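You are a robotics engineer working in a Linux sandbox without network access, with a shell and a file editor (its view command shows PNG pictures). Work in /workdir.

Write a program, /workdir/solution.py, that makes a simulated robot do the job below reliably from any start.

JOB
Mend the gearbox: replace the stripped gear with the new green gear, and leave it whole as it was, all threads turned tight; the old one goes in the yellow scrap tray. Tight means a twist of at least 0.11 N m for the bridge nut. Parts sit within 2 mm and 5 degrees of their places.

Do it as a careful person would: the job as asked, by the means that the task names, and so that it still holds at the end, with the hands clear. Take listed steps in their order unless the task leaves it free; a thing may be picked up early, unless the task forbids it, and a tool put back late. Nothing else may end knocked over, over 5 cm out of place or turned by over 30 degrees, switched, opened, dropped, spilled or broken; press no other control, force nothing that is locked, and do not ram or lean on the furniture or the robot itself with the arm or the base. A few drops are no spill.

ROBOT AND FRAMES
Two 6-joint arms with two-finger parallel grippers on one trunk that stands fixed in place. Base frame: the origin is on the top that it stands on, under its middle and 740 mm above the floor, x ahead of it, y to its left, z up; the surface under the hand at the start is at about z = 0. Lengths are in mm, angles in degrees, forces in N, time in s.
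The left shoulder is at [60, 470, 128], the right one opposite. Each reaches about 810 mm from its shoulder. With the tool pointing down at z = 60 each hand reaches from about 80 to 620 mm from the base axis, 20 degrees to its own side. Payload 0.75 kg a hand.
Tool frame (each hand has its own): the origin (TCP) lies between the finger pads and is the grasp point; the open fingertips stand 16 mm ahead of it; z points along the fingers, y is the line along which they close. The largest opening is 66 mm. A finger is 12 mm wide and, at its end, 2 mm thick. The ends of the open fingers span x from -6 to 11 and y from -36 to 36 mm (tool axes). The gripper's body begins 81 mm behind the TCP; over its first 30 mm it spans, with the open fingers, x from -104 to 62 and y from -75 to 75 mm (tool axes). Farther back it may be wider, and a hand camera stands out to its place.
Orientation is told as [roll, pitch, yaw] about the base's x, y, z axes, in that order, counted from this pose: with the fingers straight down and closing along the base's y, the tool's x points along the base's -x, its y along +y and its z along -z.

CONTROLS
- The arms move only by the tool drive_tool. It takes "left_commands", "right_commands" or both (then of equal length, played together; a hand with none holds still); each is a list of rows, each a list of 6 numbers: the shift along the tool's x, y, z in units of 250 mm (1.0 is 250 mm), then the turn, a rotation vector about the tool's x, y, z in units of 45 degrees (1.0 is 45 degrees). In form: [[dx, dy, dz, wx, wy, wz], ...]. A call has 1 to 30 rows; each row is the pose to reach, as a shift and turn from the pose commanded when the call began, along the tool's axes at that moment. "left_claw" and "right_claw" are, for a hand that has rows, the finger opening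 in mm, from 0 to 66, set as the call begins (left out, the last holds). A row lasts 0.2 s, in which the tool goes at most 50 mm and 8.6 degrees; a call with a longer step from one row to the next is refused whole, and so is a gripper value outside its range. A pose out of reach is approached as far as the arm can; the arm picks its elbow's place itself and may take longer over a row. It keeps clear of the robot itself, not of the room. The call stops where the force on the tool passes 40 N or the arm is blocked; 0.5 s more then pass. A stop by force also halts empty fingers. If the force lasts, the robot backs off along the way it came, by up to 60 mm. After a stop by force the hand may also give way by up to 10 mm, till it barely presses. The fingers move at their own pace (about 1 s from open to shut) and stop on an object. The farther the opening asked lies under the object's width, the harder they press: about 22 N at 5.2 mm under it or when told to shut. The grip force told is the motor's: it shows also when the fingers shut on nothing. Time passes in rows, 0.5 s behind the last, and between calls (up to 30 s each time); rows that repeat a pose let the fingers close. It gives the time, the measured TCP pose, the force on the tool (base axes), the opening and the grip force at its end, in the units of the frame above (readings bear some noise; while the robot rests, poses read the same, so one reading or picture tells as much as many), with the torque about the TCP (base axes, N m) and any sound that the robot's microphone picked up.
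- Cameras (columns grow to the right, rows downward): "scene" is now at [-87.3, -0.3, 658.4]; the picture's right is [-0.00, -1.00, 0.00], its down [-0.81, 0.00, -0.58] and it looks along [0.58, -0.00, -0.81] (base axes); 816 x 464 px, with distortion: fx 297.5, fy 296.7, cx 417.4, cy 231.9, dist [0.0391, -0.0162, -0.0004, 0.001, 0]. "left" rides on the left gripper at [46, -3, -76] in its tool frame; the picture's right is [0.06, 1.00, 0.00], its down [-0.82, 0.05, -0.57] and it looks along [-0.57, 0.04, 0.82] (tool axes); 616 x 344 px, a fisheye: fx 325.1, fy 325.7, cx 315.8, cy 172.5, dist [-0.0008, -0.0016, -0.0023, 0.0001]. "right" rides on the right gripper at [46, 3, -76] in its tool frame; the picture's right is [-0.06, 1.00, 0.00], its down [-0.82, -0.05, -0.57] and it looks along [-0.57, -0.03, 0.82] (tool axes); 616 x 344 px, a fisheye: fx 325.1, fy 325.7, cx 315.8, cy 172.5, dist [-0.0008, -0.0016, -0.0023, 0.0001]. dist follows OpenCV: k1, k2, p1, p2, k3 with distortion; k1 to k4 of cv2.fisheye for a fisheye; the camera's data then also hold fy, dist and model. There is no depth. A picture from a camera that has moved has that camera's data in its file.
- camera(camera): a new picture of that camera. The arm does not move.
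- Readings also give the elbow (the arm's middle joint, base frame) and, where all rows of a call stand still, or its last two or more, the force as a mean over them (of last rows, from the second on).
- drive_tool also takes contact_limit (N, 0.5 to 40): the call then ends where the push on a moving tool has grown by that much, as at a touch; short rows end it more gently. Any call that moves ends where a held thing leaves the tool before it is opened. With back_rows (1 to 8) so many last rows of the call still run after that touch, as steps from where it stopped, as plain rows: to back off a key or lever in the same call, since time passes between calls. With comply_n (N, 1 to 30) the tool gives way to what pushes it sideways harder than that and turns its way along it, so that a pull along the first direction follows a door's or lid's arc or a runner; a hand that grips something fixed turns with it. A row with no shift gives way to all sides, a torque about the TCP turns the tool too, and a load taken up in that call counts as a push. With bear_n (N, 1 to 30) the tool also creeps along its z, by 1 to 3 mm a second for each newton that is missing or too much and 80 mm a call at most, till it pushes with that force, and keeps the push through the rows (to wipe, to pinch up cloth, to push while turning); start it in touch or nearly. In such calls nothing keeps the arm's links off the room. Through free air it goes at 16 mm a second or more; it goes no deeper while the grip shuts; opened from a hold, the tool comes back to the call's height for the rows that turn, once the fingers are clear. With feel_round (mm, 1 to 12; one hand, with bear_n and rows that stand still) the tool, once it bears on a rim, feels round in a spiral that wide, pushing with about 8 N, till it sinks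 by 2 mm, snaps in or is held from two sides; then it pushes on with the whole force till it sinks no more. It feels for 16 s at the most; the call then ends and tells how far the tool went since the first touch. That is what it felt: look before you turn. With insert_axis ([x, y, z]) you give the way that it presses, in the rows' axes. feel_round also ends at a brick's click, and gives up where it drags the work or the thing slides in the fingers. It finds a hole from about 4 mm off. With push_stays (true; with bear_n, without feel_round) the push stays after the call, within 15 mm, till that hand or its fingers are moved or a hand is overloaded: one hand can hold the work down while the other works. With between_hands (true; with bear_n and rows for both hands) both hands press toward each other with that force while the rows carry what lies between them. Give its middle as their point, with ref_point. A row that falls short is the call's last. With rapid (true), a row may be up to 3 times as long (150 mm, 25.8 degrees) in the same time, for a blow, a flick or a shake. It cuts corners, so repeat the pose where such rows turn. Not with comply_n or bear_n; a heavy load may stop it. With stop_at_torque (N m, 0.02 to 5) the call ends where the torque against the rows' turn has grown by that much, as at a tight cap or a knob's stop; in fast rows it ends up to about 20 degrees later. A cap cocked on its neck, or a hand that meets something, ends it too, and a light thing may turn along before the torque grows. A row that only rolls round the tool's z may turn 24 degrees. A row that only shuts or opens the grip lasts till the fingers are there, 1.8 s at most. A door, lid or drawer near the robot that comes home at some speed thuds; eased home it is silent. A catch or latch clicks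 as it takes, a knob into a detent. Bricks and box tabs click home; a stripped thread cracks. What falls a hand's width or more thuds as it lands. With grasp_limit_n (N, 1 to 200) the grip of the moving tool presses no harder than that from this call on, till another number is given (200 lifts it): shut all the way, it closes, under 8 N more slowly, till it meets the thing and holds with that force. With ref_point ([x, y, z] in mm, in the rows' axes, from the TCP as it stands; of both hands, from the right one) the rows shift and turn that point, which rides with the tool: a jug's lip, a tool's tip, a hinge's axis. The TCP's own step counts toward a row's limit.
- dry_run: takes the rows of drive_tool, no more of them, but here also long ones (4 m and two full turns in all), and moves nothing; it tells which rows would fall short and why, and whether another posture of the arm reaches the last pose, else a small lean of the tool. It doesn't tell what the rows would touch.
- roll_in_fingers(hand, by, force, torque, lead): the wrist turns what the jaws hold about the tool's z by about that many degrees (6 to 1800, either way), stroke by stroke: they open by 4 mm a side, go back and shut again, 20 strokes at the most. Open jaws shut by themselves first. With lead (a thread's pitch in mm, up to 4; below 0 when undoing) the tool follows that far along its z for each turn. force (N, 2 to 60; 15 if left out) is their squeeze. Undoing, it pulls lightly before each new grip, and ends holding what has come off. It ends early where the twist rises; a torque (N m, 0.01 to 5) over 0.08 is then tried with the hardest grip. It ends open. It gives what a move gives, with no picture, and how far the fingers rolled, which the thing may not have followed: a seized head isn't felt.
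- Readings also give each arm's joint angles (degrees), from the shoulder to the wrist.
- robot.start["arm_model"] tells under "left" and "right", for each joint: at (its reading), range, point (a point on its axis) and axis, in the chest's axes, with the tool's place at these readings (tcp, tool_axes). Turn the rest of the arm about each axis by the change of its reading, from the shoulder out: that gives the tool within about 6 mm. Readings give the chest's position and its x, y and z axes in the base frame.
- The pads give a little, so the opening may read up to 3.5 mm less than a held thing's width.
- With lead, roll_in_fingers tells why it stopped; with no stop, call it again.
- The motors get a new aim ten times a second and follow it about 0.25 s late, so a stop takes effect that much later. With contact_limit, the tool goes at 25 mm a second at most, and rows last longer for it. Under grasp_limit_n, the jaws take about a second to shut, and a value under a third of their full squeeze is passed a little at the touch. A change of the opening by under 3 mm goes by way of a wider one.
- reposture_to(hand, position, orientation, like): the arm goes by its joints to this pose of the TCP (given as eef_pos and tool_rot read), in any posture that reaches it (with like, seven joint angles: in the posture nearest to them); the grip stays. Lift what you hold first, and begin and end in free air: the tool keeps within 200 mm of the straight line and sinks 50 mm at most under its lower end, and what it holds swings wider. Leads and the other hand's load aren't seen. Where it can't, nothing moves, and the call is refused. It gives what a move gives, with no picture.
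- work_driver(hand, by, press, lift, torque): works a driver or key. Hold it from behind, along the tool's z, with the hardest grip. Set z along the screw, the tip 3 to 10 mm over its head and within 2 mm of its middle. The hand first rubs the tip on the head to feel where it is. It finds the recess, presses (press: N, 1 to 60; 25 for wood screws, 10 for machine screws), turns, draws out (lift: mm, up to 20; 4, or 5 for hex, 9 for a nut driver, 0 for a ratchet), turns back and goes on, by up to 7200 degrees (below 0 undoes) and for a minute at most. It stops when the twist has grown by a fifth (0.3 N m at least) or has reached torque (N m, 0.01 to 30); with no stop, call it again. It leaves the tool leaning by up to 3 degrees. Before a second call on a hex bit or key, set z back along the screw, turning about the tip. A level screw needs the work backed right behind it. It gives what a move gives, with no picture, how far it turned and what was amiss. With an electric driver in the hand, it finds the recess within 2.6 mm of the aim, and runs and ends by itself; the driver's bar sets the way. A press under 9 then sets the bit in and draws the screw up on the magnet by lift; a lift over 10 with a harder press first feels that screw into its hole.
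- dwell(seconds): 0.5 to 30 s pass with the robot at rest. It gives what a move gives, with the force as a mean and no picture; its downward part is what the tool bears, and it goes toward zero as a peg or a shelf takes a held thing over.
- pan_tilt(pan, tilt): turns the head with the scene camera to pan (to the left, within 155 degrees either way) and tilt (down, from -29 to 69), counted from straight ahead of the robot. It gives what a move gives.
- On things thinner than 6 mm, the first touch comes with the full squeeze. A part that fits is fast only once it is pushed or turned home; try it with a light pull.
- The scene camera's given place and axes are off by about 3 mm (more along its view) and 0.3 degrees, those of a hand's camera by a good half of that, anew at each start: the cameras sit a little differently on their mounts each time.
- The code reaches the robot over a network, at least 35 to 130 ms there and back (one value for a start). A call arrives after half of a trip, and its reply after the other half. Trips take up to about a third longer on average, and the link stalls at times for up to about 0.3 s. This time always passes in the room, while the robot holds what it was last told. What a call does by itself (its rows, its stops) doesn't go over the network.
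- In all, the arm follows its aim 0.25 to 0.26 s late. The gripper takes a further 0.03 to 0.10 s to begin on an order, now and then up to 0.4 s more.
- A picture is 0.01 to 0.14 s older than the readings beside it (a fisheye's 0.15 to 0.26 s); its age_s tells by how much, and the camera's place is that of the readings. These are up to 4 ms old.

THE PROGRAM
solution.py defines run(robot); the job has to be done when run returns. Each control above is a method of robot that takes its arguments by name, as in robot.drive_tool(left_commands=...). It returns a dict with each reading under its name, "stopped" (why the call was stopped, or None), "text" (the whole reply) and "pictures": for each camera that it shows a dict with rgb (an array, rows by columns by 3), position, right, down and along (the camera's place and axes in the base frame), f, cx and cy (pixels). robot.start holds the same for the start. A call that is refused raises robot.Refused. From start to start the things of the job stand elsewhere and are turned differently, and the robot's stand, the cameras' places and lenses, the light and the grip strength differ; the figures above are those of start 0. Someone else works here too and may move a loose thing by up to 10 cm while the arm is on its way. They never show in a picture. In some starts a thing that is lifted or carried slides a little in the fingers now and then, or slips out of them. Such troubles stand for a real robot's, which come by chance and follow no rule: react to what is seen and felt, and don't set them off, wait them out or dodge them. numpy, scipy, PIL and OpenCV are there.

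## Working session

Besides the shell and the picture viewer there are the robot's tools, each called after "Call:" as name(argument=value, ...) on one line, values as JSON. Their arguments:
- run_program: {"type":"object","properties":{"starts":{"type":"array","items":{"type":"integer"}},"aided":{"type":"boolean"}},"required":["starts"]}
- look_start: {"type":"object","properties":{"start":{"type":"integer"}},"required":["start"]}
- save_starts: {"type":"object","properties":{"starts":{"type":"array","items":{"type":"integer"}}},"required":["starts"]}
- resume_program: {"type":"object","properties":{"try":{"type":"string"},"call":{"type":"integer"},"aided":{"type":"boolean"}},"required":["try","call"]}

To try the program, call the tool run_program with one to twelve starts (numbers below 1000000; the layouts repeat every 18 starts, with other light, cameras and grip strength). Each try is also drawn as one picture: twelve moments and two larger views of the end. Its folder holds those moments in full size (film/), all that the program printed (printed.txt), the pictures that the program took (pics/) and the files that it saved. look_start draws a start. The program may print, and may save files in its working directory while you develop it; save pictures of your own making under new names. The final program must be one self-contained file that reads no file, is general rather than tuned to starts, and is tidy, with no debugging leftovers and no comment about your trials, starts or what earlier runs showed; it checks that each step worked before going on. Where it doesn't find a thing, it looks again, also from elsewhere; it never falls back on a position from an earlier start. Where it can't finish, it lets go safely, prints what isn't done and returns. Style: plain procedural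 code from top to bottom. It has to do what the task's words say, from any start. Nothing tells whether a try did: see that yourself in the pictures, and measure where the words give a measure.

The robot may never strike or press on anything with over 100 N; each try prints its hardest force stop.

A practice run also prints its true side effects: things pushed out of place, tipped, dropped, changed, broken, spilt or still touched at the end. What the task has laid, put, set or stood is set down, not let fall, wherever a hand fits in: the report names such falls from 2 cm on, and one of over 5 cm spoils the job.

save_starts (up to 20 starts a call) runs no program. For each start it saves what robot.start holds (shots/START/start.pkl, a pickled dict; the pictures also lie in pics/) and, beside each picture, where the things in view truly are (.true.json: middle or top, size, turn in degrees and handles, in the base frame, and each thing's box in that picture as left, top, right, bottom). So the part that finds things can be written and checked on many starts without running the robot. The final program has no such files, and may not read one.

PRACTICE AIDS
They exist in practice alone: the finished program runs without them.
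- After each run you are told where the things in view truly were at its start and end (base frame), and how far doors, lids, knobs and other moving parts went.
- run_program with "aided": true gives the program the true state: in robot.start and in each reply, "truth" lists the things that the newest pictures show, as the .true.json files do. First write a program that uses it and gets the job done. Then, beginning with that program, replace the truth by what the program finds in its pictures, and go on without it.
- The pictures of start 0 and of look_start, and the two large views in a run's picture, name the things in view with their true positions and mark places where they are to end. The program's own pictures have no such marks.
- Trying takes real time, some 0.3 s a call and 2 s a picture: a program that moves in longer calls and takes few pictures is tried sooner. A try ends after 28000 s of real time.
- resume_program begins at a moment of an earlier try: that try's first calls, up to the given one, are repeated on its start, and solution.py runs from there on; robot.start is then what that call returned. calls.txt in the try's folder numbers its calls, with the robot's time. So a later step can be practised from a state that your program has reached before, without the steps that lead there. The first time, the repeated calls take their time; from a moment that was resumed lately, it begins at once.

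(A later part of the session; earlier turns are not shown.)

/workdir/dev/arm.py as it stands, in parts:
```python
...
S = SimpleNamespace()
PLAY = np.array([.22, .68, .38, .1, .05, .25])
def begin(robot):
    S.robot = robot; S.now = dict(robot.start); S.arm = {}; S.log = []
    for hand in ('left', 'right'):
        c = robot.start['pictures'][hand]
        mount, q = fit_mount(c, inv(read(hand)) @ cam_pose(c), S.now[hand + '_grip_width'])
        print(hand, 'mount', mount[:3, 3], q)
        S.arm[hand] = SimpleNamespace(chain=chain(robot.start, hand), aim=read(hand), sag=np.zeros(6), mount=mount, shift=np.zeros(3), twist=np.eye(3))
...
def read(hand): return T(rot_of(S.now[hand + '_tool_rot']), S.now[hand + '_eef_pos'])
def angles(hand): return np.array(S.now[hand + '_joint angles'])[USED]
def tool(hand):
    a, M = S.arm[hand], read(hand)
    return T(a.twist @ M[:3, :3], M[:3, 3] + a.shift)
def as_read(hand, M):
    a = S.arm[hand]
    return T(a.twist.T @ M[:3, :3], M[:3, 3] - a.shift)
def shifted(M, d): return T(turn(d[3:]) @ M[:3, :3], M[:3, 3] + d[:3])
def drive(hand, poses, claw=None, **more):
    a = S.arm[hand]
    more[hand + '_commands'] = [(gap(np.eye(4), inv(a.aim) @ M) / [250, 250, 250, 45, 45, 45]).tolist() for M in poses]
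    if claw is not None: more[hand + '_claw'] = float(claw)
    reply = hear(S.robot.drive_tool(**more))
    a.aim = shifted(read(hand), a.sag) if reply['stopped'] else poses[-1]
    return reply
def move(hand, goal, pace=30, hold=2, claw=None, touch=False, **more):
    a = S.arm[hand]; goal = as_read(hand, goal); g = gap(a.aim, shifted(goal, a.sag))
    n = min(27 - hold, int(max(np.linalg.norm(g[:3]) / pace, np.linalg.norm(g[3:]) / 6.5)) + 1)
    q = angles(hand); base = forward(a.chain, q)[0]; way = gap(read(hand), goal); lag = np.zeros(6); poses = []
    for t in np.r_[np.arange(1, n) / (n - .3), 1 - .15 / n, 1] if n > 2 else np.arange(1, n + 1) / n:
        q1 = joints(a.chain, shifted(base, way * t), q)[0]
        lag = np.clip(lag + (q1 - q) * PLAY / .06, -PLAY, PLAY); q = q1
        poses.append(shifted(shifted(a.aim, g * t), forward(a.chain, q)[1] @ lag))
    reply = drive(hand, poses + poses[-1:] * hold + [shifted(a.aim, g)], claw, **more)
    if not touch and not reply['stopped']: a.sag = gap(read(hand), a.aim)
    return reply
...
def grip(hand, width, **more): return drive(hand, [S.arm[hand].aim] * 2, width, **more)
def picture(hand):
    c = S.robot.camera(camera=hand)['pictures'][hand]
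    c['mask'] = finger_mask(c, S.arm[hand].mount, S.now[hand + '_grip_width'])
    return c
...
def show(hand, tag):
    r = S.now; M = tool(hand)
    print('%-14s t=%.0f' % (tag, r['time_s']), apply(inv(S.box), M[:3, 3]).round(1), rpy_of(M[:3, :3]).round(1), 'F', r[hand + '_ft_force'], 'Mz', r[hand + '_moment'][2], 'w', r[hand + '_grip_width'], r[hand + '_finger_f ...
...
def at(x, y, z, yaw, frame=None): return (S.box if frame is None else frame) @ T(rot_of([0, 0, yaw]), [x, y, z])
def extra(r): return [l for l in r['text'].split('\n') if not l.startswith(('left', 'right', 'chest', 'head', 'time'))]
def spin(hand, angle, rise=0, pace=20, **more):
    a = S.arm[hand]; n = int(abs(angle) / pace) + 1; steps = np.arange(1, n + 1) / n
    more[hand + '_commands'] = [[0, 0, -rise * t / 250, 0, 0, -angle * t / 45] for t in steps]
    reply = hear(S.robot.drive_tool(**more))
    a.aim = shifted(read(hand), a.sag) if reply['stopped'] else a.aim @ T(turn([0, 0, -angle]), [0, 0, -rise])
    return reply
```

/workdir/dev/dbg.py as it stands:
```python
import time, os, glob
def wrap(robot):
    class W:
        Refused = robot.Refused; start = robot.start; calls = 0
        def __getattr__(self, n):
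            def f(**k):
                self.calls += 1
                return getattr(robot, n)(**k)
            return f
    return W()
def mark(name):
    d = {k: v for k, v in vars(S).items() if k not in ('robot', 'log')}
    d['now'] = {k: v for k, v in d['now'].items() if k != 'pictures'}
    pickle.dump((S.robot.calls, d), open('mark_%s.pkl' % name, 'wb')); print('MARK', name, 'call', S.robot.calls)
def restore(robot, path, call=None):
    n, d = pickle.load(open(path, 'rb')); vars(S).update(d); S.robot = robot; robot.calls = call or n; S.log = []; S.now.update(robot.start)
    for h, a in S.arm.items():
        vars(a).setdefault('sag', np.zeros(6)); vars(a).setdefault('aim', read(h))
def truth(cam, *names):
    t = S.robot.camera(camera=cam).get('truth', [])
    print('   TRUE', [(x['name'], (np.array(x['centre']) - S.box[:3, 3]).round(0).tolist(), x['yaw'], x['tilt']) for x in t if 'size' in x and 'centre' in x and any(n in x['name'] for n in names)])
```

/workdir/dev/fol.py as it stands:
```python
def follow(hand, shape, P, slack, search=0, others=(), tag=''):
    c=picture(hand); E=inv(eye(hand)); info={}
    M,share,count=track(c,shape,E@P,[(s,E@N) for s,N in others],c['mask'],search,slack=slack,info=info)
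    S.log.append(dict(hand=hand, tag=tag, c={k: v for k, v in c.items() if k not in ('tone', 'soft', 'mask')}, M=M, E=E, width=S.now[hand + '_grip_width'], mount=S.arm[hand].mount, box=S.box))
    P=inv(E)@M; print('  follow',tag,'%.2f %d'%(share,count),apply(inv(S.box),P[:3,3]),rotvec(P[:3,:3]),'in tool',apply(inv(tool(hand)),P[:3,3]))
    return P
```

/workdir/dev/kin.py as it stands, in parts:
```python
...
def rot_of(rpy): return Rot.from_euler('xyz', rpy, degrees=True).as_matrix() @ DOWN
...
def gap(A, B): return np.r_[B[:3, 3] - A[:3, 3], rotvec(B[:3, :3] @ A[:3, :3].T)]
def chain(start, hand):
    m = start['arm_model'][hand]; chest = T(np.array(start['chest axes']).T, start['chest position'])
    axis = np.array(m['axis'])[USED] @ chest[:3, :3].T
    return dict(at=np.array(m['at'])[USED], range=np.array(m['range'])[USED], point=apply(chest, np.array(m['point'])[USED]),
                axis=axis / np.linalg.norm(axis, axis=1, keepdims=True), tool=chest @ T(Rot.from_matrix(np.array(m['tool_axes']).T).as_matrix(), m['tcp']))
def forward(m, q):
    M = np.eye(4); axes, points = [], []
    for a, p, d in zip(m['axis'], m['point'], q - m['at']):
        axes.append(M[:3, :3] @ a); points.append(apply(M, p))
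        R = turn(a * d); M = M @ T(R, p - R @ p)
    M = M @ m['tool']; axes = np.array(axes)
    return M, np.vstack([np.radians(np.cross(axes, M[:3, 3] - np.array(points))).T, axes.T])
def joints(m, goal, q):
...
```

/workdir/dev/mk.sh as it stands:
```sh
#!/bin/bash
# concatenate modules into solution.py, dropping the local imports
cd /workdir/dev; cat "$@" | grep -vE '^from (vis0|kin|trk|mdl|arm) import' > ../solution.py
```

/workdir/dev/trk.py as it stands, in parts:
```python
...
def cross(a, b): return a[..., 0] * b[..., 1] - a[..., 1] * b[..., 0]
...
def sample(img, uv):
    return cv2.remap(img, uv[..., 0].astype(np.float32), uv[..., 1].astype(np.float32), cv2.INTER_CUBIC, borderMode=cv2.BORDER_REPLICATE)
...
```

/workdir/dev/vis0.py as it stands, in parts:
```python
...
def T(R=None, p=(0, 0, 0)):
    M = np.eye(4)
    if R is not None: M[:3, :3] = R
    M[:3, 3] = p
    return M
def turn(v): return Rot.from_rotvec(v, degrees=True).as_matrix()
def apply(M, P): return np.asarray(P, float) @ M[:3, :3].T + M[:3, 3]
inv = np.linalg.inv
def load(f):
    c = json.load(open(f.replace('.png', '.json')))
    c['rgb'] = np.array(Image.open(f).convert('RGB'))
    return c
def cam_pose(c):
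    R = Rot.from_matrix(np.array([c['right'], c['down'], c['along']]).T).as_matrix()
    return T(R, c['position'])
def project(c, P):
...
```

View /workdir/pics/m.png

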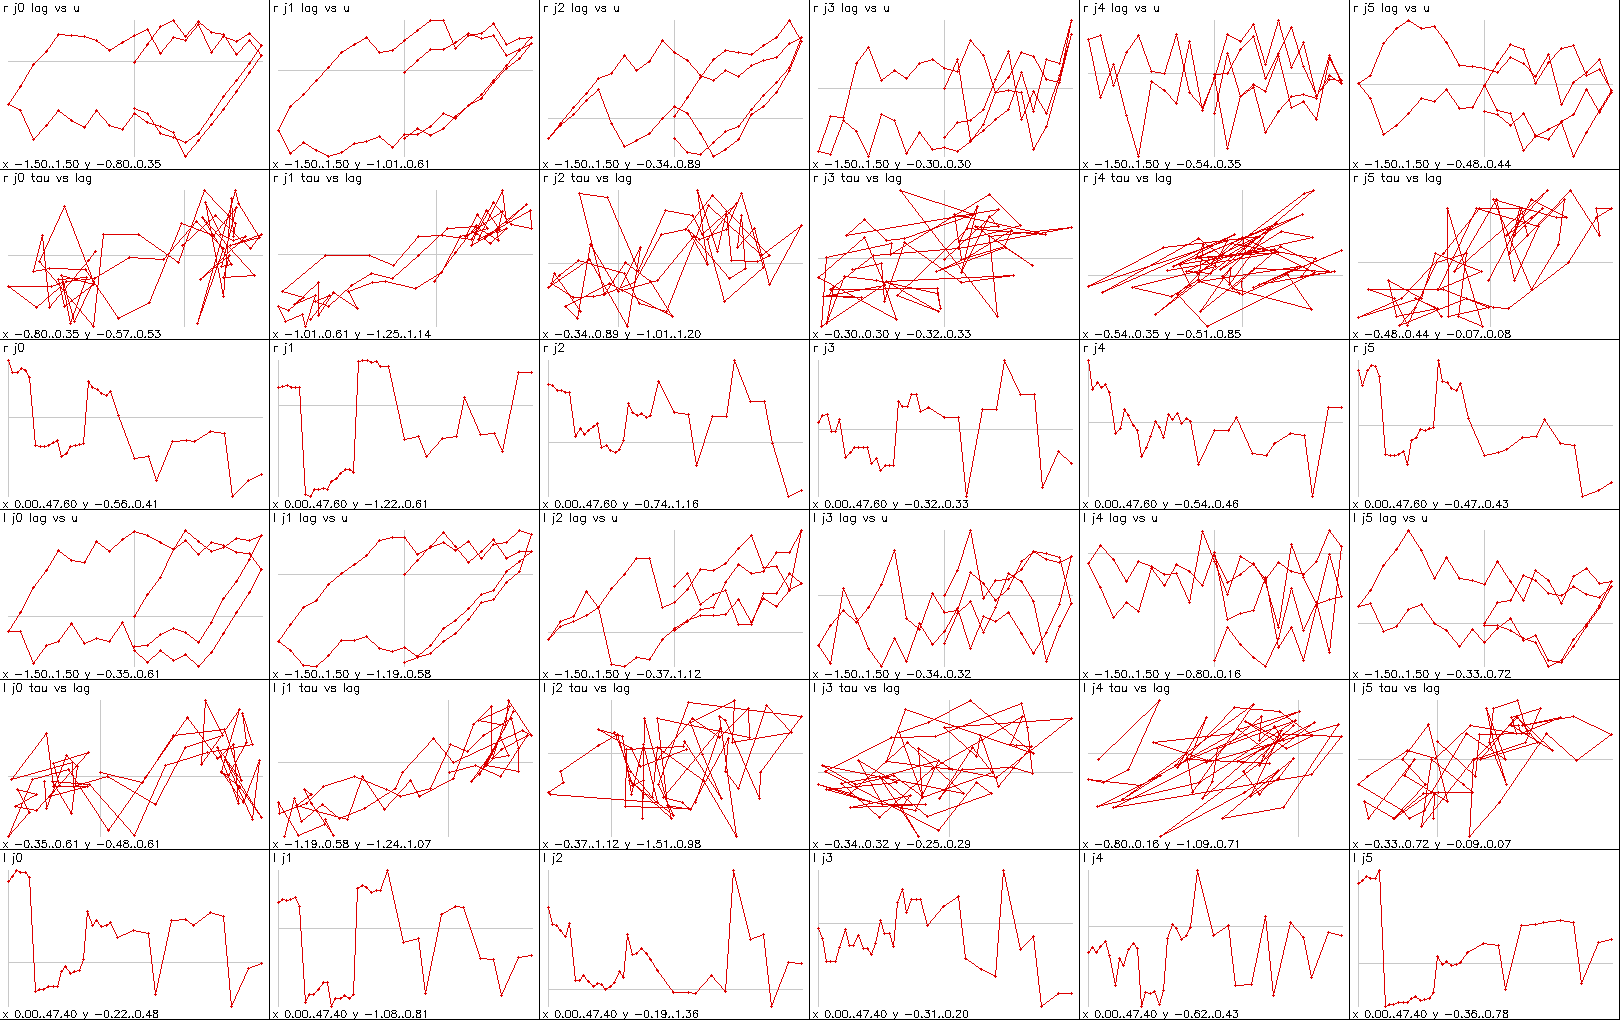

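```bash
cd /workdir; python3 - <<'EOF'
s=open('dev/arm.py').read()
s=s.replace("PLAY = np.array([.22, .68, .38, .1, .05, .25])","PLAY = np.array([.28, .62, .3, .1, .05, .22])")
old=s[s.index('def move('):s.index('def picture(')]
new='''def move(hand, goal, pace=30, hold=1, claw=None, touch=False, **more):
    a = S.arm[hand]; M = read(hand); goal = as_read(hand, goal); way = gap(M, goal); q = angles(hand)
    n = min(29 - hold, int(max(np.linalg.norm(way[:3]) / pace, np.linalg.norm(way[3:]) / 6.5)) + 1)
    base, J = forward(a.chain, q); pull = gap(M, a.aim) - a.sag
    lag = np.clip(np.linalg.lstsq(J, pull, rcond=1e-3)[0], -PLAY, PLAY); pull -= J @ lag; poses = []
    for t in np.arange(1, n + 1) / n:
        q1 = joints(a.chain, shifted(base, way * t), q)[0]; J = forward(a.chain, q1)[1]
        lag = np.clip(lag + (q1 - q) * PLAY / .06, -PLAY, PLAY); q = q1
        poses.append(shifted(shifted(M, way * t), a.sag + J @ lag + pull * (1 - t)))
    reply = drive(hand, poses + poses[-1:] * hold, claw, **more)
    if not touch and not reply['stopped']: a.sag += GAIN * gap(read(hand), goal)
    return reply
GAIN = .5
def settle(hand, goal, near=.5, tries=4, **more):
    for i in range(tries):
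        g = gap(tool(hand), goal)
        if np.linalg.norm(g / [1, 1, 2, 1.2, 1.2, 1.2]) < near: break
        move(hand, goal, **more)
    return gap(tool(hand), goal)
def slack(hand): return shifted(read(hand), S.arm[hand].sag)
def grip(hand, width, **more): return drive(hand, [slack(hand)] * 2, width, **more)
'''
s=s.replace(old,new)
open('dev/arm.py','w').write(s)
EOF
cat > dev/e7.py <<'EOF'
def run(robot):
    global GAIN
    begin(robot); S.box=T(None,[300,-40,0]); rng=np.random.default_rng(0)
    for h,sg in (('right',-1),('left',1)):
      for GAIN in (.25,.6):
        p=np.array([0,sg*90,170.]); E=[]
        for i in range(8):
            d=rng.normal(size=3); d/=np.linalg.norm(d); d*=25
            G=at(*(p+d),-sg*90); e=[]
            for k in range(4): move(h,G); e.append(gap(G,tool(h)))
            G[2,3]-=7; move(h,G,pace=2); e.append(gap(G,tool(h)))
            M=tool(h); grip(h,30+i%2*20); e.append(gap(M,tool(h)))
            E.append(e)
        E=np.array(E); print(h,GAIN,'xy',np.sqrt((E[...,:2]**2).sum(-1).mean(0)),'z',np.sqrt((E[...,2]**2).mean(0)),'rot',np.sqrt((E[...,3:]**2).sum(-1).mean(0)))
      move(h,at(0,sg*250,230,0))
EOF
dev/mk.sh vis0.py kin.py trk.py mdl.py arm.py dbg.py fol.py e7.py
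```

```text
(no output)
```

Call:
run_program(starts=[1,2])

```text
start 1: the program ran to its end; ended at 228 s after 194 calls; force stops 0; side effects: none; picture: runs/020_start1/film.png
truly, at the start (base frame, mm): blue gear middle [350.0, -13.0, 62.0], turned -90.0 degrees; green gear middle [336.0, -252.0, 30.0], turned -56.0 degrees; white gear middle [350.0, -81.0, 77.0], turned -90.0 degrees; bearing bridge middle [350.0, -40.0, 88.0], turned -90.0 degrees; bridge nut middle [350.0, 50.0, 91.0], turned -90.0 degrees; bridge nut middle [350.0, -130.0, 91.0], turned -90.0 degrees; output pulley middle [350.0, -81.0, 99.0], turned -90.0 degrees; stripped gear middle [350.0, -47.0, 66.0], turned -90.0 degrees; yellow scrap tray top [435.0, 175.0, 22.0], turned -90.0 degrees; motor pinion middle [350.0, 22.0, 59.0], turned to 0.0 degrees (shut 0.0, open 360.0); gearbox frame middle [350.0, -40.0, 56.0], turned -90.0 degrees; yellow scrap tray middle [435.0, 175.0, 29.0], turned -90.0 degrees; cream project board middle [365.0, -40.0, 16.0], turned -90.0 degrees; gearbox leaflet middle [635.0, -40.0, 133.0], turned -90.0 degrees
truly, at the end (base frame, mm): blue gear middle [350.0, -13.0, 62.0], turned -90.0 degrees; green gear middle [336.0, -252.0, 30.0], turned -56.0 degrees; white gear middle [350.0, -81.0, 77.0], turned -90.0 degrees; bearing bridge middle [350.0, -40.0, 88.0], turned -90.0 degrees; bridge nut middle [350.0, 50.0, 91.0], turned -90.0 degrees; bridge nut middle [350.0, -130.0, 91.0], turned -90.0 degrees; output pulley middle [350.0, -81.0, 99.0], turned -90.0 degrees; stripped gear middle [350.0, -47.0, 66.0], turned -90.0 degrees; yellow scrap tray top [435.0, 175.0, 22.0], turned -90.0 degrees; yellow scrap tray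 middle [435.0, 175.0, 29.0], turned -90.0 degrees; motor pinion middle [350.0, 22.0, 59.0], turned to 0.0 degrees (shut 0.0, open 360.0); gearbox frame middle [350.0, -40.0, 56.0], turned -90.0 degrees; cream project board middle [365.0, -40.0, 16.0], turned -90.0 degrees; gearbox leaflet middle [635.0, -40.0, 133.0], turned -90.0 degrees
truly, parts that move: motor pinion turns from 0 (shut) to 360 (open) degrees: 0 at the start, 0 to 0 on the way, 0 at the end
left mount [ 48.2   -2.09 -76.09] 0.9324324324324325
right mount [ 46.59   1.94 -75.82] 0.9459459459459459
right 0.25 xy [1.67 0.68 0.51 0.72 0.91 0.67] z [2.36 1.3  0.92 0.93 0.91 0.42] rot [0.38 0.2  0.22 0.23 0.3  0.19]
right 0.6 xy [1.68 0.85 1.   1.09 1.12 0.77] z [2.1  1.01 1.31 1.06 1.67 0.49] rot [0.38 0.24 0.28 0.26 0.33 0.21]
left 0.25 xy [1.37 0.83 0.84 0.7  0.69 0.49] z [1.32 1.06 1.2  0.79 1.24 0.51] rot [0.34 0.31 0.2  0.21 0.2  0.14]
left 0.6 xy [1.26 0.84 0.78 0.61 0.71 0.51] z [1.24 0.3  0.53 0.6  1.41 0.95] rot [0.31 0.24 0.21 0.24 0.22 0.17]

start 2: the program ran to its end; ended at 234 s after 194 calls; force stops 0; side effects: none; picture: runs/020_start2/film.png
truly, at the start (base frame, mm): blue gear middle [350.0, -13.0, 62.0], turned -90.0 degrees; green gear middle [374.0, -196.0, 30.0], turned -151.0 degrees; white gear middle [350.0, -81.0, 77.0], turned -90.0 degrees; bearing bridge middle [350.0, -40.0, 88.0], turned -90.0 degrees; bridge nut middle [350.0, 50.0, 91.0], turned -90.0 degrees; bridge nut middle [350.0, -130.0, 91.0], turned -90.0 degrees; output pulley middle [350.0, -81.0, 99.0], turned -90.0 degrees; stripped gear middle [350.0, -47.0, 66.0], turned -90.0 degrees; yellow scrap tray top [435.0, 175.0, 22.0], turned -90.0 degrees; motor pinion middle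 [350.0, 22.0, 59.0], turned to 0.0 degrees (shut 0.0, open 360.0); gearbox frame middle [350.0, -40.0, 56.0], turned -90.0 degrees; yellow scrap tray middle [435.0, 175.0, 29.0], turned -90.0 degrees; cream project board middle [365.0, -40.0, 16.0], turned -90.0 degrees; gearbox leaflet middle [641.0, -52.0, 133.0], turned -90.0 degrees
truly, at the end (base frame, mm): blue gear middle [350.0, -13.0, 62.0], turned -90.0 degrees; green gear middle [374.0, -196.0, 30.0], turned -151.0 degrees; white gear middle [350.0, -81.0, 77.0], turned -90.0 degrees; bearing bridge middle [350.0, -40.0, 88.0], turned -90.0 degrees; bridge nut middle [350.0, 50.0, 91.0], turned -90.0 degrees; bridge nut middle [350.0, -130.0, 91.0], turned -90.0 degrees; output pulley middle [350.0, -81.0, 99.0], turned -90.0 degrees; stripped gear middle [350.0, -47.0, 66.0], turned -90.0 degrees; yellow scrap tray top [435.0, 175.0, 22.0], turned -90.0 degrees; yellow scrap tray middle [435.0, 175.0, 29.0], turned -90.0 degrees; motor pinion middle [350.0, 22.0, 59.0], turned to 0.0 degrees (shut 0.0, open 360.0); gearbox frame middle [350.0, -40.0, 56.0], turned -90.0 degrees; cream project board middle [365.0, -40.0, 16.0], turned -90.0 degrees; gearbox leaflet middle [641.0, -52.0, 133.0], turned -90.0 degrees
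truly, parts that move: motor pinion turns from 0 (shut) to 360 (open) degrees: 0 at the start, 0 to 0 on the way, 0 at the end
left mount [ 44.64  -1.89 -74.23] 1.0
right mount [ 47.23   3.37 -77.17] 1.0
right 0.25 xy [1.8  1.38 1.27 1.11 1.02 0.83] z [2.36 0.88 0.53 0.85 0.86 0.49] rot [0.3  0.27 0.27 0.33 0.23 0.28]
right 0.6 xy [1.68 0.78 1.12 1.03 1.38 0.81] z [1.55 1.11 1.46 0.85 1.46 0.37] rot [0.36 0.29 0.45 0.26 0.39 0.26]
left 0.25 xy [1.43 0.87 0.71 0.67 0.75 0.39] z [2.1  1.26 0.93 1.22 1.52 0.71] rot [0.33 0.27 0.18 0.21 0.2  0.13]
left 0.6 xy [1.54 1.14 0.99 0.93 0.87 0.43] z [1.28 0.72 0.71 0.49 1.5  0.91] rot [0.31 0.32 0.21 0.23 0.27 0.18]
```

```bash
cd /workdir; sed -i 's/^GAIN = .5/GAIN = .35/' dev/arm.py; cat > dev/e6.py <<'EOF'
def upright(hand,p,N=np.zeros(3)):
    R=tool(hand)[:3,:3]; R=turn(np.degrees(np.cross(R[:,2],[0,0,-1])))@R
    return T(R,apply(S.box,p)-R@N)
def run(robot):
    robot=wrap(robot); restore(robot,'/workdir/runs/016_start1/mark_n.pkl',282); h='right'
    try:
        spin(h,150-angles(h)[5]*SG); print(angles(h)); N=np.array([2.1,0,20.])
        print(settle(h,upright(h,[0,-90,103],N)),settle(h,upright(h,[0,-90,98],N))); move(h,upright(h,[0,-90,87],N),pace=2,hold=2,touch=True); show(h,'down'); truth('scene','nut','frame')
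        for k in range(11):
            q=angles(h)[5]
            r=spin(h,-300,-.67,pace=20,stop_at_torque=.15); show(h,'turned %.0f'%(angles(h)[5]-q)); truth('scene','nut','frame')
            if r['stopped']: print(extra(r)); break
            grip(h,28); spin(h,300,pace=23); show(h,'back'); settle(h,upright(h,[0,-90,109-k*.67]),near=.9); grip(h,0); show(h,'shut'); mark('k%d'%k)
        mark('t')
        for k in range(8):
            q=angles(h)[5]
            r=spin(h,-4,0,pace=2); show(h,'more %.1f'%(angles(h)[5]-q)); print(extra(r)); truth('scene','nut')
    finally:
        pickle.dump(S.log,open('log.pkl','wb'))
SG=-1
EOF
dev/mk.sh vis0.py kin.py trk.py mdl.py arm.py dbg.py fol.py e6.py
```

```text
(no output)
```

Call:
resume_program(try="016_start1", call=282, aided=true)

```text
start 1: the program ran to its end; ended at 469 s after 71 calls; force stops 0; side effects: gb nut1 is still touched; picture: runs/021_start1/film.png
truly, at the start (base frame, mm): blue gear middle [350.0, -13.0, 62.0], turned -90.0 degrees; green gear middle [336.0, -252.0, 30.0], turned -56.0 degrees; white gear middle [350.0, -81.0, 77.0], turned -90.0 degrees; bearing bridge middle [350.0, -40.0, 88.0], turned -90.0 degrees; bridge nut middle [350.0, 50.0, 91.0], turned -90.0 degrees; bridge nut middle [350.0, -130.0, 91.0], turned -90.0 degrees; output pulley middle [350.0, -81.0, 99.0], turned -90.0 degrees; stripped gear middle [350.0, -47.0, 66.0], turned -90.0 degrees; yellow scrap tray top [435.0, 175.0, 22.0], turned -90.0 degrees; motor pinion middle [350.0, 22.0, 59.0], turned to 0.0 degrees (shut 0.0, open 360.0); gearbox frame middle [350.0, -40.0, 56.0], turned -90.0 degrees; yellow scrap tray middle [435.0, 175.0, 29.0], turned -90.0 degrees; cream project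 board middle [365.0, -40.0, 16.0], turned -90.0 degrees; gearbox leaflet middle [635.0, -40.0, 133.0], turned -90.0 degrees
truly, at the end (base frame, mm): blue gear middle [350.0, -12.0, 62.0], turned -90.0 degrees; green gear middle [336.0, -252.0, 30.0], turned -56.0 degrees; white gear middle [351.0, -81.0, 77.0], turned -90.0 degrees; bearing bridge middle [350.0, -39.0, 88.0], turned -90.0 degrees; bridge nut middle [266.0, 68.0, 24.0], turned -129.0 degrees; bridge nut middle [351.0, -129.0, 91.0], turned -127.0 degrees; output pulley middle [351.0, -81.0, 99.0], turned -90.0 degrees; stripped gear middle [350.0, -46.0, 66.0], turned -90.0 degrees; yellow scrap tray top [435.0, 175.0, 22.0], turned -90.0 degrees; gearbox frame middle [351.0, -39.0, 56.0], turned -90.0 degrees; cream project board middle [365.0, -40.0, 16.0], turned -90.0 degrees; motor pinion middle [350.0, 22.0, 59.0], turned to 0.0 degrees (shut 0.0, open 360.0); yellow scrap tray middle [435.0, 175.0, 29.0], turned -90.0 degrees; gearbox leaflet middle [635.0, -40.0, 133.0], turned -90.0 degrees
truly, parts that move: motor pinion turns from 0 (shut) to 360 (open) degrees: 0 at the start, 0 to 0 on the way, 0 at the end
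nut', [-84.0, 107.0, 24.0], -129.0, 0), ('bridge nut', [0.0, -90.0, 91.0], -19.0, 0), ('gearbox frame', [0.0, 0.0, 56.0], -90.0, 0)]
back           t=456 [  0.3 -89.9 106.5] [  -0.1    0.3 -159.3] F [0.7, 0.2, 0.0] Mz -0.05 w 27.5 0.0 
shut           t=457 [  0.2 -90.1 106.6] [   0.     0.2 -159.3] F [-0.2, 1.0, 0.2] Mz 0.08 w 18.7 32.9 
MARK k6 call 335
turned 115     t=459 [  0.2 -89.5 106.5] [-0.3 -0.1 85.4] F [0.9, 2.2, -0.1] Mz -0.31 w 17.5 33.2 stopped in row 7 (right hand): the torque grew by the amount asked; the commanded pose is now the measured one
   TRUE [('bridge nut', [-84.0, 107.0, 24.0], -129.0, 0), ('bridge nut', [0.0, -90.0, 91.0], -118.0, 0), ('gearbox frame', [0.0, 0.0, 56.0], -90.0, 0)]
['stopped in row 7 (right hand): the torque grew by the amount asked; the commanded pose is now the measured one']
MARK t call 337
more 2.6       t=460 [ -0.2 -89.7 106.5] [-0.3 -0.  82.8] F [-0.9, -2.5, 0.0] Mz 0.28 w 17.5 33.0 
[]
   TRUE [('bridge nut', [-84.0, 107.0, 24.0], -129.0, 0), ('bridge nut', [0.0, -90.0, 91.0], -119.0, 0)]
more 3.5       t=461 [ -0.1 -89.5 106.5] [-0.4 -0.1 79.3] F [2.2, 1.3, 3.5] Mz 0.42 w 17.8 32.9 
[]
   TRUE [('bridge nut', [-84.0, 107.0, 24.0], -129.0, 0), ('bridge nut', [0.0, -90.0, 91.0], -120.0, 0)]
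more 4.2       t=463 [ -0.1 -89.6 106.5] [-0.4 -0.2 75.1] F [1.2, 1.0, 1.9] Mz 0.48 w 17.8 33.4 
[]
   TRUE [('bridge nut', [-84.0, 107.0, 24.0], -129.0, 0), ('bridge nut', [0.0, -90.0, 91.0], -123.0, 0)]
more 3.7       t=464 [ -0.2 -89.9 106.5] [-0.4 -0.1 71.3] F [-0.4, -1.4, 3.8] Mz 0.44 w 17.9 33.0 
[]
   TRUE [('bridge nut', [-84.0, 108.0, 24.0], -129.0, 0), ('bridge nut', [0.0, -90.0, 91.0], -125.0, 0)]
more 4.2       t=465 [ -0.4 -90.2 106.2] [-0.4 -0.  67.2] F [-0.3, -0.8, 2.6] Mz 0.44 w 18.2 32.7 
[]
   TRUE [('bridge nut', [-84.0, 108.0, 24.0], -129.0, 0), ('bridge nut', [0.0, -90.0, 91.0], -125.0, 0)]
more 4.1       t=467 [ -0.7 -90.7 106.2] [-0.4  0.1 63.1] F [-1.5, -2.7, 2.2] Mz 0.4 w 18.4 32.8 
[]
   TRUE [('bridge nut', [-84.0, 108.0, 24.0], -129.0, 0), ('bridge nut', [0.0, -90.0, 91.0], -126.0, 0)]
more 4.2       t=468 [ -0.9 -91.4 106.5] [-0.4  0.3 58.9] F [-1.6, -3.1, 2.4] Mz 0.34 w 18.6 33.1 
[]
   TRUE [('bridge nut', [-84.0, 108.0, 24.0], -129.0, 0), ('bridge nut', [0.0, -90.0, 91.0], -126.0, 0)]
more 4.0       t=469 [ -0.5 -91.7 106.5] [-0.3  0.2 54.7] F [-2.5, -3.7, 0.6] Mz 0.15 w 18.5 32.8 
[]
   TRUE [('bridge nut', [-84.0, 108.0, 24.0], -129.0, 0), ('bridge nut', [1.0, -89.0, 91.0], -127.0, 0)]
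```

```bash
cd /workdir; cut -c1-170 runs/021_start1/printed.txt | sed "s/('bridge nut', \[-84.0, 10..0, 24.0\], -129.0, 0), //" | grep -v '^\[\]\|MARK' | head -40
```

```text
[  50.8   19.5   84.6   -3.7   76.  -149.1]
[-0.12  1.3  -0.77 -0.05 -0.03  0.19] [ 0.57  0.3   0.33  0.09 -0.08  0.09]
down           t=384 [ -2.1 -91.3 109.9] [   0.     0.2 -156.8] F [-0.1, -0.4, 8.5] Mz 0.03 w 18.4 33.1 
   TRUE [('bridge nut', [0.0, -90.0, 96.0], -79.0, 0), ('gearbox frame', [0.0, 0.0, 56.0], -90.0, 0)]
turned 300     t=388 [  0.2 -91.8 108.8] [  0.2   0.1 -96.8] F [0.6, -0.4, 8.6] Mz 0.05 w 18.1 33.2 
   TRUE [('bridge nut', [0.0, -90.0, 95.0], -23.0, 0), ('gearbox frame', [0.0, 0.0, 56.0], -90.0, 0)]
back           t=393 [ -0.9 -91.6 107.9] [  -0.     0.1 -157. ] F [-1.3, -0.4, -1.5] Mz -0.03 w 28.1 0.1 
shut           t=397 [ -0.4 -90.3 108.1] [   0.    -0.2 -156.9] F [-0.6, -2.1, -0.5] Mz 0.04 w 18.8 32.8 
turned 299     t=401 [ -0.4 -90.1 108.3] [ -0.2  -0.2 -96.4] F [0.4, 0.4, 0.3] Mz 0.06 w 18.8 33.1 
   TRUE [('bridge nut', [-1.0, -89.0, 95.0], 37.0, 1), ('gearbox frame', [0.0, 1.0, 57.0], -90.0, 1)]
back           t=405 [ -0.4 -90.7 108.6] [   0.2   -0.3 -156.8] F [-1.2, -0.2, -0.7] Mz 0.02 w 27.8 0.1 
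shut           t=408 [  0.5 -89.8 109. ] [   0.     0.1 -156.5] F [1.6, 0.6, -0.1] Mz 0.01 w 17.9 33.0 
turned 300     t=411 [ -1.2 -89.2 108.9] [ -0.1  -0.1 -96. ] F [0.0, 0.4, -0.1] Mz 0.02 w 17.6 33.3 
   TRUE [('bridge nut', [-2.0, -90.0, 94.0], 103.0, 1), ('gearbox frame', [-1.0, 0.0, 57.0], -90.0, 1)]
back           t=416 [ -0.9 -89.6 109.5] [   0.2   -0.1 -157.1] F [1.3, 0.6, 0.5] Mz -0.04 w 27.6 0.0 
shut           t=418 [  0.6 -89.7 109.3] [  -0.     0.1 -157.2] F [2.0, 0.6, -0.4] Mz 0.02 w 18.4 33.0 
turned 300     t=422 [ -0.2 -89.3 108.8] [  0.    0.1 -96.8] F [0.6, 0.7, -0.4] Mz 0.05 w 17.8 32.6 
   TRUE [('bridge nut', [0.0, -90.0, 93.0], 157.0, 0), ('gearbox frame', [0.0, 0.0, 57.0], -90.0, 0)]
back           t=426 [  0.2 -89.2 109.1] [  -0.1    0.2 -157.8] F [1.4, 2.6, 0.2] Mz -0.07 w 27.7 0.1 
shut           t=428 [ -0.2 -90.  107.5] [  -0.1    0.  -157.8] F [0.2, -0.5, -0.2] Mz 0.09 w 18.8 32.7 
turned 300     t=432 [ -0.1 -89.9 107.2] [  0.    0.1 -97.2] F [1.5, 0.9, 0.4] Mz 0.03 w 18.8 32.8 
   TRUE [('bridge nut', [0.0, -90.0, 93.0], -144.0, 0), ('gearbox frame', [0.0, 0.0, 56.0], -90.0, 0)]
back           t=436 [  0.1 -90.  107.2] [  -0.1    0.2 -158.3] F [0.4, -0.3, -1.2] Mz -0.05 w 27.8 0.1 
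shut           t=437 [ -0.1 -90.  107.2] [  -0.1    0.1 -158.1] F [0.6, 1.2, -0.1] Mz 0.08 w 18.2 32.7 
turned 300     t=441 [  0.2 -89.6 107.1] [  0.2   0.3 -98. ] F [1.8, 2.0, 0.4] Mz 0.03 w 17.5 32.9 
   TRUE [('bridge nut', [0.0, -90.0, 92.0], -77.0, 0), ('gearbox frame', [0.0, 0.0, 56.0], -90.0, 0)]
back           t=445 [  0.4 -89.5 107.4] [  -0.1    0.4 -158.8] F [1.7, 1.7, -0.3] Mz -0.03 w 27.5 0.1 
shut           t=447 [  0.3 -89.8 106.6] [  -0.1    0.2 -158.9] F [2.5, 1.8, 0.0] Mz 0.03 w 18.6 33.2 
turned 299     t=451 [  0.3 -89.7 106.4] [  0.2   0.2 -98. ] F [0.4, 0.1, 0.3] Mz 0.08 w 18.5 33.5 
   TRUE [('bridge nut', [0.0, -90.0, 91.0], -19.0, 0), ('gearbox frame', [0.0, 0.0, 56.0], -90.0, 0)]
back           t=456 [  0.3 -89.9 106.5] [  -0.1    0.3 -159.3] F [0.7, 0.2, 0.0] Mz -0.05 w 27.5 0.0 
shut           t=457 [  0.2 -90.1 106.6] [   0.     0.2 -159.3] F [-0.2, 1.0, 0.2] Mz 0.08 w 18.7 32.9 
turned 115     t=459 [  0.2 -89.5 106.5] [-0.3 -0.1 85.4] F [0.9, 2.2, -0.1] Mz -0.31 w 17.5 33.2 stopped in row 7 (right hand): the torque grew by the amount asked; the 
   TRUE [('bridge nut', [0.0, -90.0, 91.0], -118.0, 0), ('gearbox frame', [0.0, 0.0, 56.0], -90.0, 0)]
['stopped in row 7 (right hand): the torque grew by the amount asked; the commanded pose is now the measured one']
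more 2.6       t=460 [ -0.2 -89.7 106.5] [-0.3 -0.  82.8] F [-0.9, -2.5, 0.0] Mz 0.28 w 17.5 33.0 
   TRUE [('bridge nut', [0.0, -90.0, 91.0], -119.0, 0)]
more 3.5       t=461 [ -0.1 -89.5 106.5] [-0.4 -0.1 79.3] F [2.2, 1.3, 3.5] Mz 0.42 w 17.8 32.9 
   TRUE [('bridge nut', [0.0, -90.0, 91.0], -120.0, 0)]
more 4.2       t=463 [ -0.1 -89.6 106.5] [-0.4 -0.2 75.1] F [1.2, 1.0, 1.9] Mz 0.48 w 17.8 33.4 
```

```bash
cd /workdir; cat > dev/t7.py <<'EOF'
import sys; sys.path.insert(0,'/workdir/dev')
from kin import *
from mdl import *
import pickle
s=pickle.load(open('/workdir/shots/1/start.pkl','rb'))
m=chain(s,'right')
for z in (38,74,105,120,142,170,200):
    out=[]
    for lean in (-4,0,4,15,30):
        q=m['at'].copy()
        for r in range(450,800,4):
            d=np.array([np.cos(1),np.sin(1),0]); G=T(turn(np.cross([0,0,-1],d)*lean)@rot_of([0,0,0]),np.array([60,-470,z])+r*d)
            q,e=joints(m,G,q)
            if e>.05: break
            last=(r,q[2].round())
        out.append(last)
    print(z,[(a,int(b)) for a,b in out])
ims=[]
for i in range(18):
    t=json.load(open('/workdir/shots/%d/pics/000_scene.true.json'%i))['things']; g={x['name']:x for x in t if 'centre' in x}
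    b=np.array(g['gearbox frame']['centre'])*[1,1,0]
    f=lambda n:(np.array(g[n]['centre'])-b)[:2].tolist() if n in g else None
    s=pickle.load(open('/workdir/shots/%d/start.pkl'%i,'rb'))
    print(i,b[:2],'green',f('green gear'),'tray',f('yellow scrap tray'),g['yellow scrap tray']['yaw'],'leaf',f('gearbox leaflet'),g['gearbox leaflet']['yaw'],s['arm_model']['right']['point'][1],s['left_eef_pos'],s['right_eef_pos'])
    c=load('/workdir/shots/%d/pics/000_scene.png'%i)
    ys,xs=np.meshgrid(np.arange(360,-360,-1.4),np.arange(200,-165,-1.4))
    ims.append(sample(c['rgb'],project(c,apply(inv(cam_pose(c)),np.stack([xs,ys,0*xs+18],-1)+b))))
Image.fromarray(np.vstack([np.hstack(ims[i:i+3]) for i in range(0,18,3)])).save('/workdir/pics/m.png')
EOF
python3 dev/t7.py
```

```text
38 [(582, 13), (594, 20), (610, 11), (646, 22), (698, 21)]
74 [(574, 15), (586, 21), (602, 14), (638, 23), (694, 13)]
105 [(562, 24), (578, 19), (590, 24), (630, 23), (686, 18)]
120 [(558, 22), (574, 17), (586, 22), (626, 22), (682, 18)]
142 [(550, 23), (566, 18), (578, 23), (618, 23), (674, 21)]
170 [(542, 11), (554, 19), (566, 24), (610, 15), (666, 15)]
200 [(526, 20), (538, 23), (554, 20), (594, 21), (654, 13)]
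0 [250. -40.] green [36.0, -218.0] tray [85.0, 215.0] -90.0 leaf [292.0, 8.0] -89.0 [60.0, -470.0, 0.0] [336.8, 107.2, 247.8] [314.5, -162.0, 291.9]
1 [350. -40.] green [-14.0, -212.0] tray [85.0, 215.0] -90.0 leaf [285.0, 0.0] -90.0 [60.0, -470.0, 0.0] [335.7, 109.3, 248.5] [322.1, -142.9, 248.3]
2 [350. -40.] green [24.0, -156.0] tray [85.0, 215.0] -90.0 leaf [291.0, -12.0] -90.0 [60.0, -470.0, 0.0] [322.4, 146.2, 282.0] [327.3, -131.6, 279.4]
3 [300. -90.] green [-70.0, -248.0] tray [85.0, 215.0] -90.0 leaf [285.0, 0.0] -90.0 [60.0, -470.0, 0.0] [346.1, 70.0, 247.0] [336.7, -248.4, 250.2]
4 [350. -40.] green [-51.0, -284.0] tray [85.0, 215.0] -90.0 leaf [285.0, 0.0] -90.0 [60.0, -470.0, 0.0] [336.9, 106.2, 248.1] [307.9, -172.9, 249.1]
5 [250. -40.] green [54.0, -221.0] tray [85.0, 215.0] -90.0 leaf [292.0, -17.0] -91.0 [60.0, -470.0, 0.0] [325.8, 136.5, 248.8] [326.2, -134.7, 248.8]
6 [350. -40.] green [-101.0, 25.0] tray [85.0, 215.0] -90.0 leaf [290.0, -10.0] -90.0 [60.0, -470.0, 0.0] [316.8, 155.3, 249.1] [329.6, -123.7, 247.9]
7 [350.  10.] green [36.0, -241.0] tray [85.0, 215.0] -90.0 leaf [285.0, 0.0] -90.0 [60.0, -470.0, 0.0] [310.2, 170.4, 249.5] [332.6, -116.7, 247.9]
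8 [300.  10.] green [-138.0, -195.0] tray [-3.0, 181.0] 78.0 leaf [285.0, 0.0] -90.0 [60.0, -470.0, 0.0] [337.4, 247.1, 249.6] [331.0, -120.0, 248.2]
9 [350. -40.] green [42.0, -159.0] tray [85.0, 215.0] -90.0 leaf [294.0, 19.0] -90.0 [60.0, -470.0, 0.0] [275.7, 86.4, 294.7] [323.7, -138.1, 249.0]
10 [350. -40.] green [-17.0, -281.0] tray [85.0, 215.0] -90.0 leaf [285.0, 0.0] -90.0 [60.0, -470.0, 0.0] [316.7, 156.2, 248.8] [333.5, -113.9, 247.9]
11 [300. -90.] green [59.0, -205.0] tray [85.0, 215.0] -90.0 leaf [285.0, 0.0] -90.0 [60.0, -470.0, 0.0] [285.8, 40.4, 247.4] [298.1, -191.3, 288.5]
12 [350.  10.] green [-100.0, 98.0] tray [85.0, 215.0] -90.0 leaf [285.0, 0.0] -90.0 [60.0, -470.0, 0.0] [304.2, 181.6, 249.6] [339.5, -93.6, 248.2]
13 [250.  10.] green [-88.0, -173.0] tray [-6.0, 188.0] -158.0 leaf [287.0, 16.0] -89.0 [60.0, -470.0, 0.0] [399.1, 314.8, 249.4] [345.9, -62.0, 247.6]
14 [300. -90.] green [90.0, -102.0] tray [85.0, 215.0] -90.0 leaf [288.0, -17.0] -90.0 [60.0, -470.0, 0.0] [346.8, 62.3, 247.4] [351.3, -226.4, 249.5]
15 [350. -40.] green [86.0, 74.0] tray [43.0, 177.0] -86.0 leaf [290.0, -13.0] -89.0 [60.0, -470.0, 0.0] [271.5, 100.6, 280.3] [318.1, -151.9, 249.0]
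16 [350. -90.] green [-82.0, -194.0] tray [20.0, 184.0] -77.0 leaf [290.0, 17.0] -90.0 [60.0, -470.0, 0.0] [336.9, 107.0, 248.0] [297.6, -190.8, 286.0]
17 [350. -90.] green [-17.0, -237.0] tray [85.0, 215.0] -90.0 leaf [285.0, 0.0] -90.0 [60.0, -470.0, 0.0] [341.6, 88.3, 247.9] [310.5, -167.8, 249.0]
```

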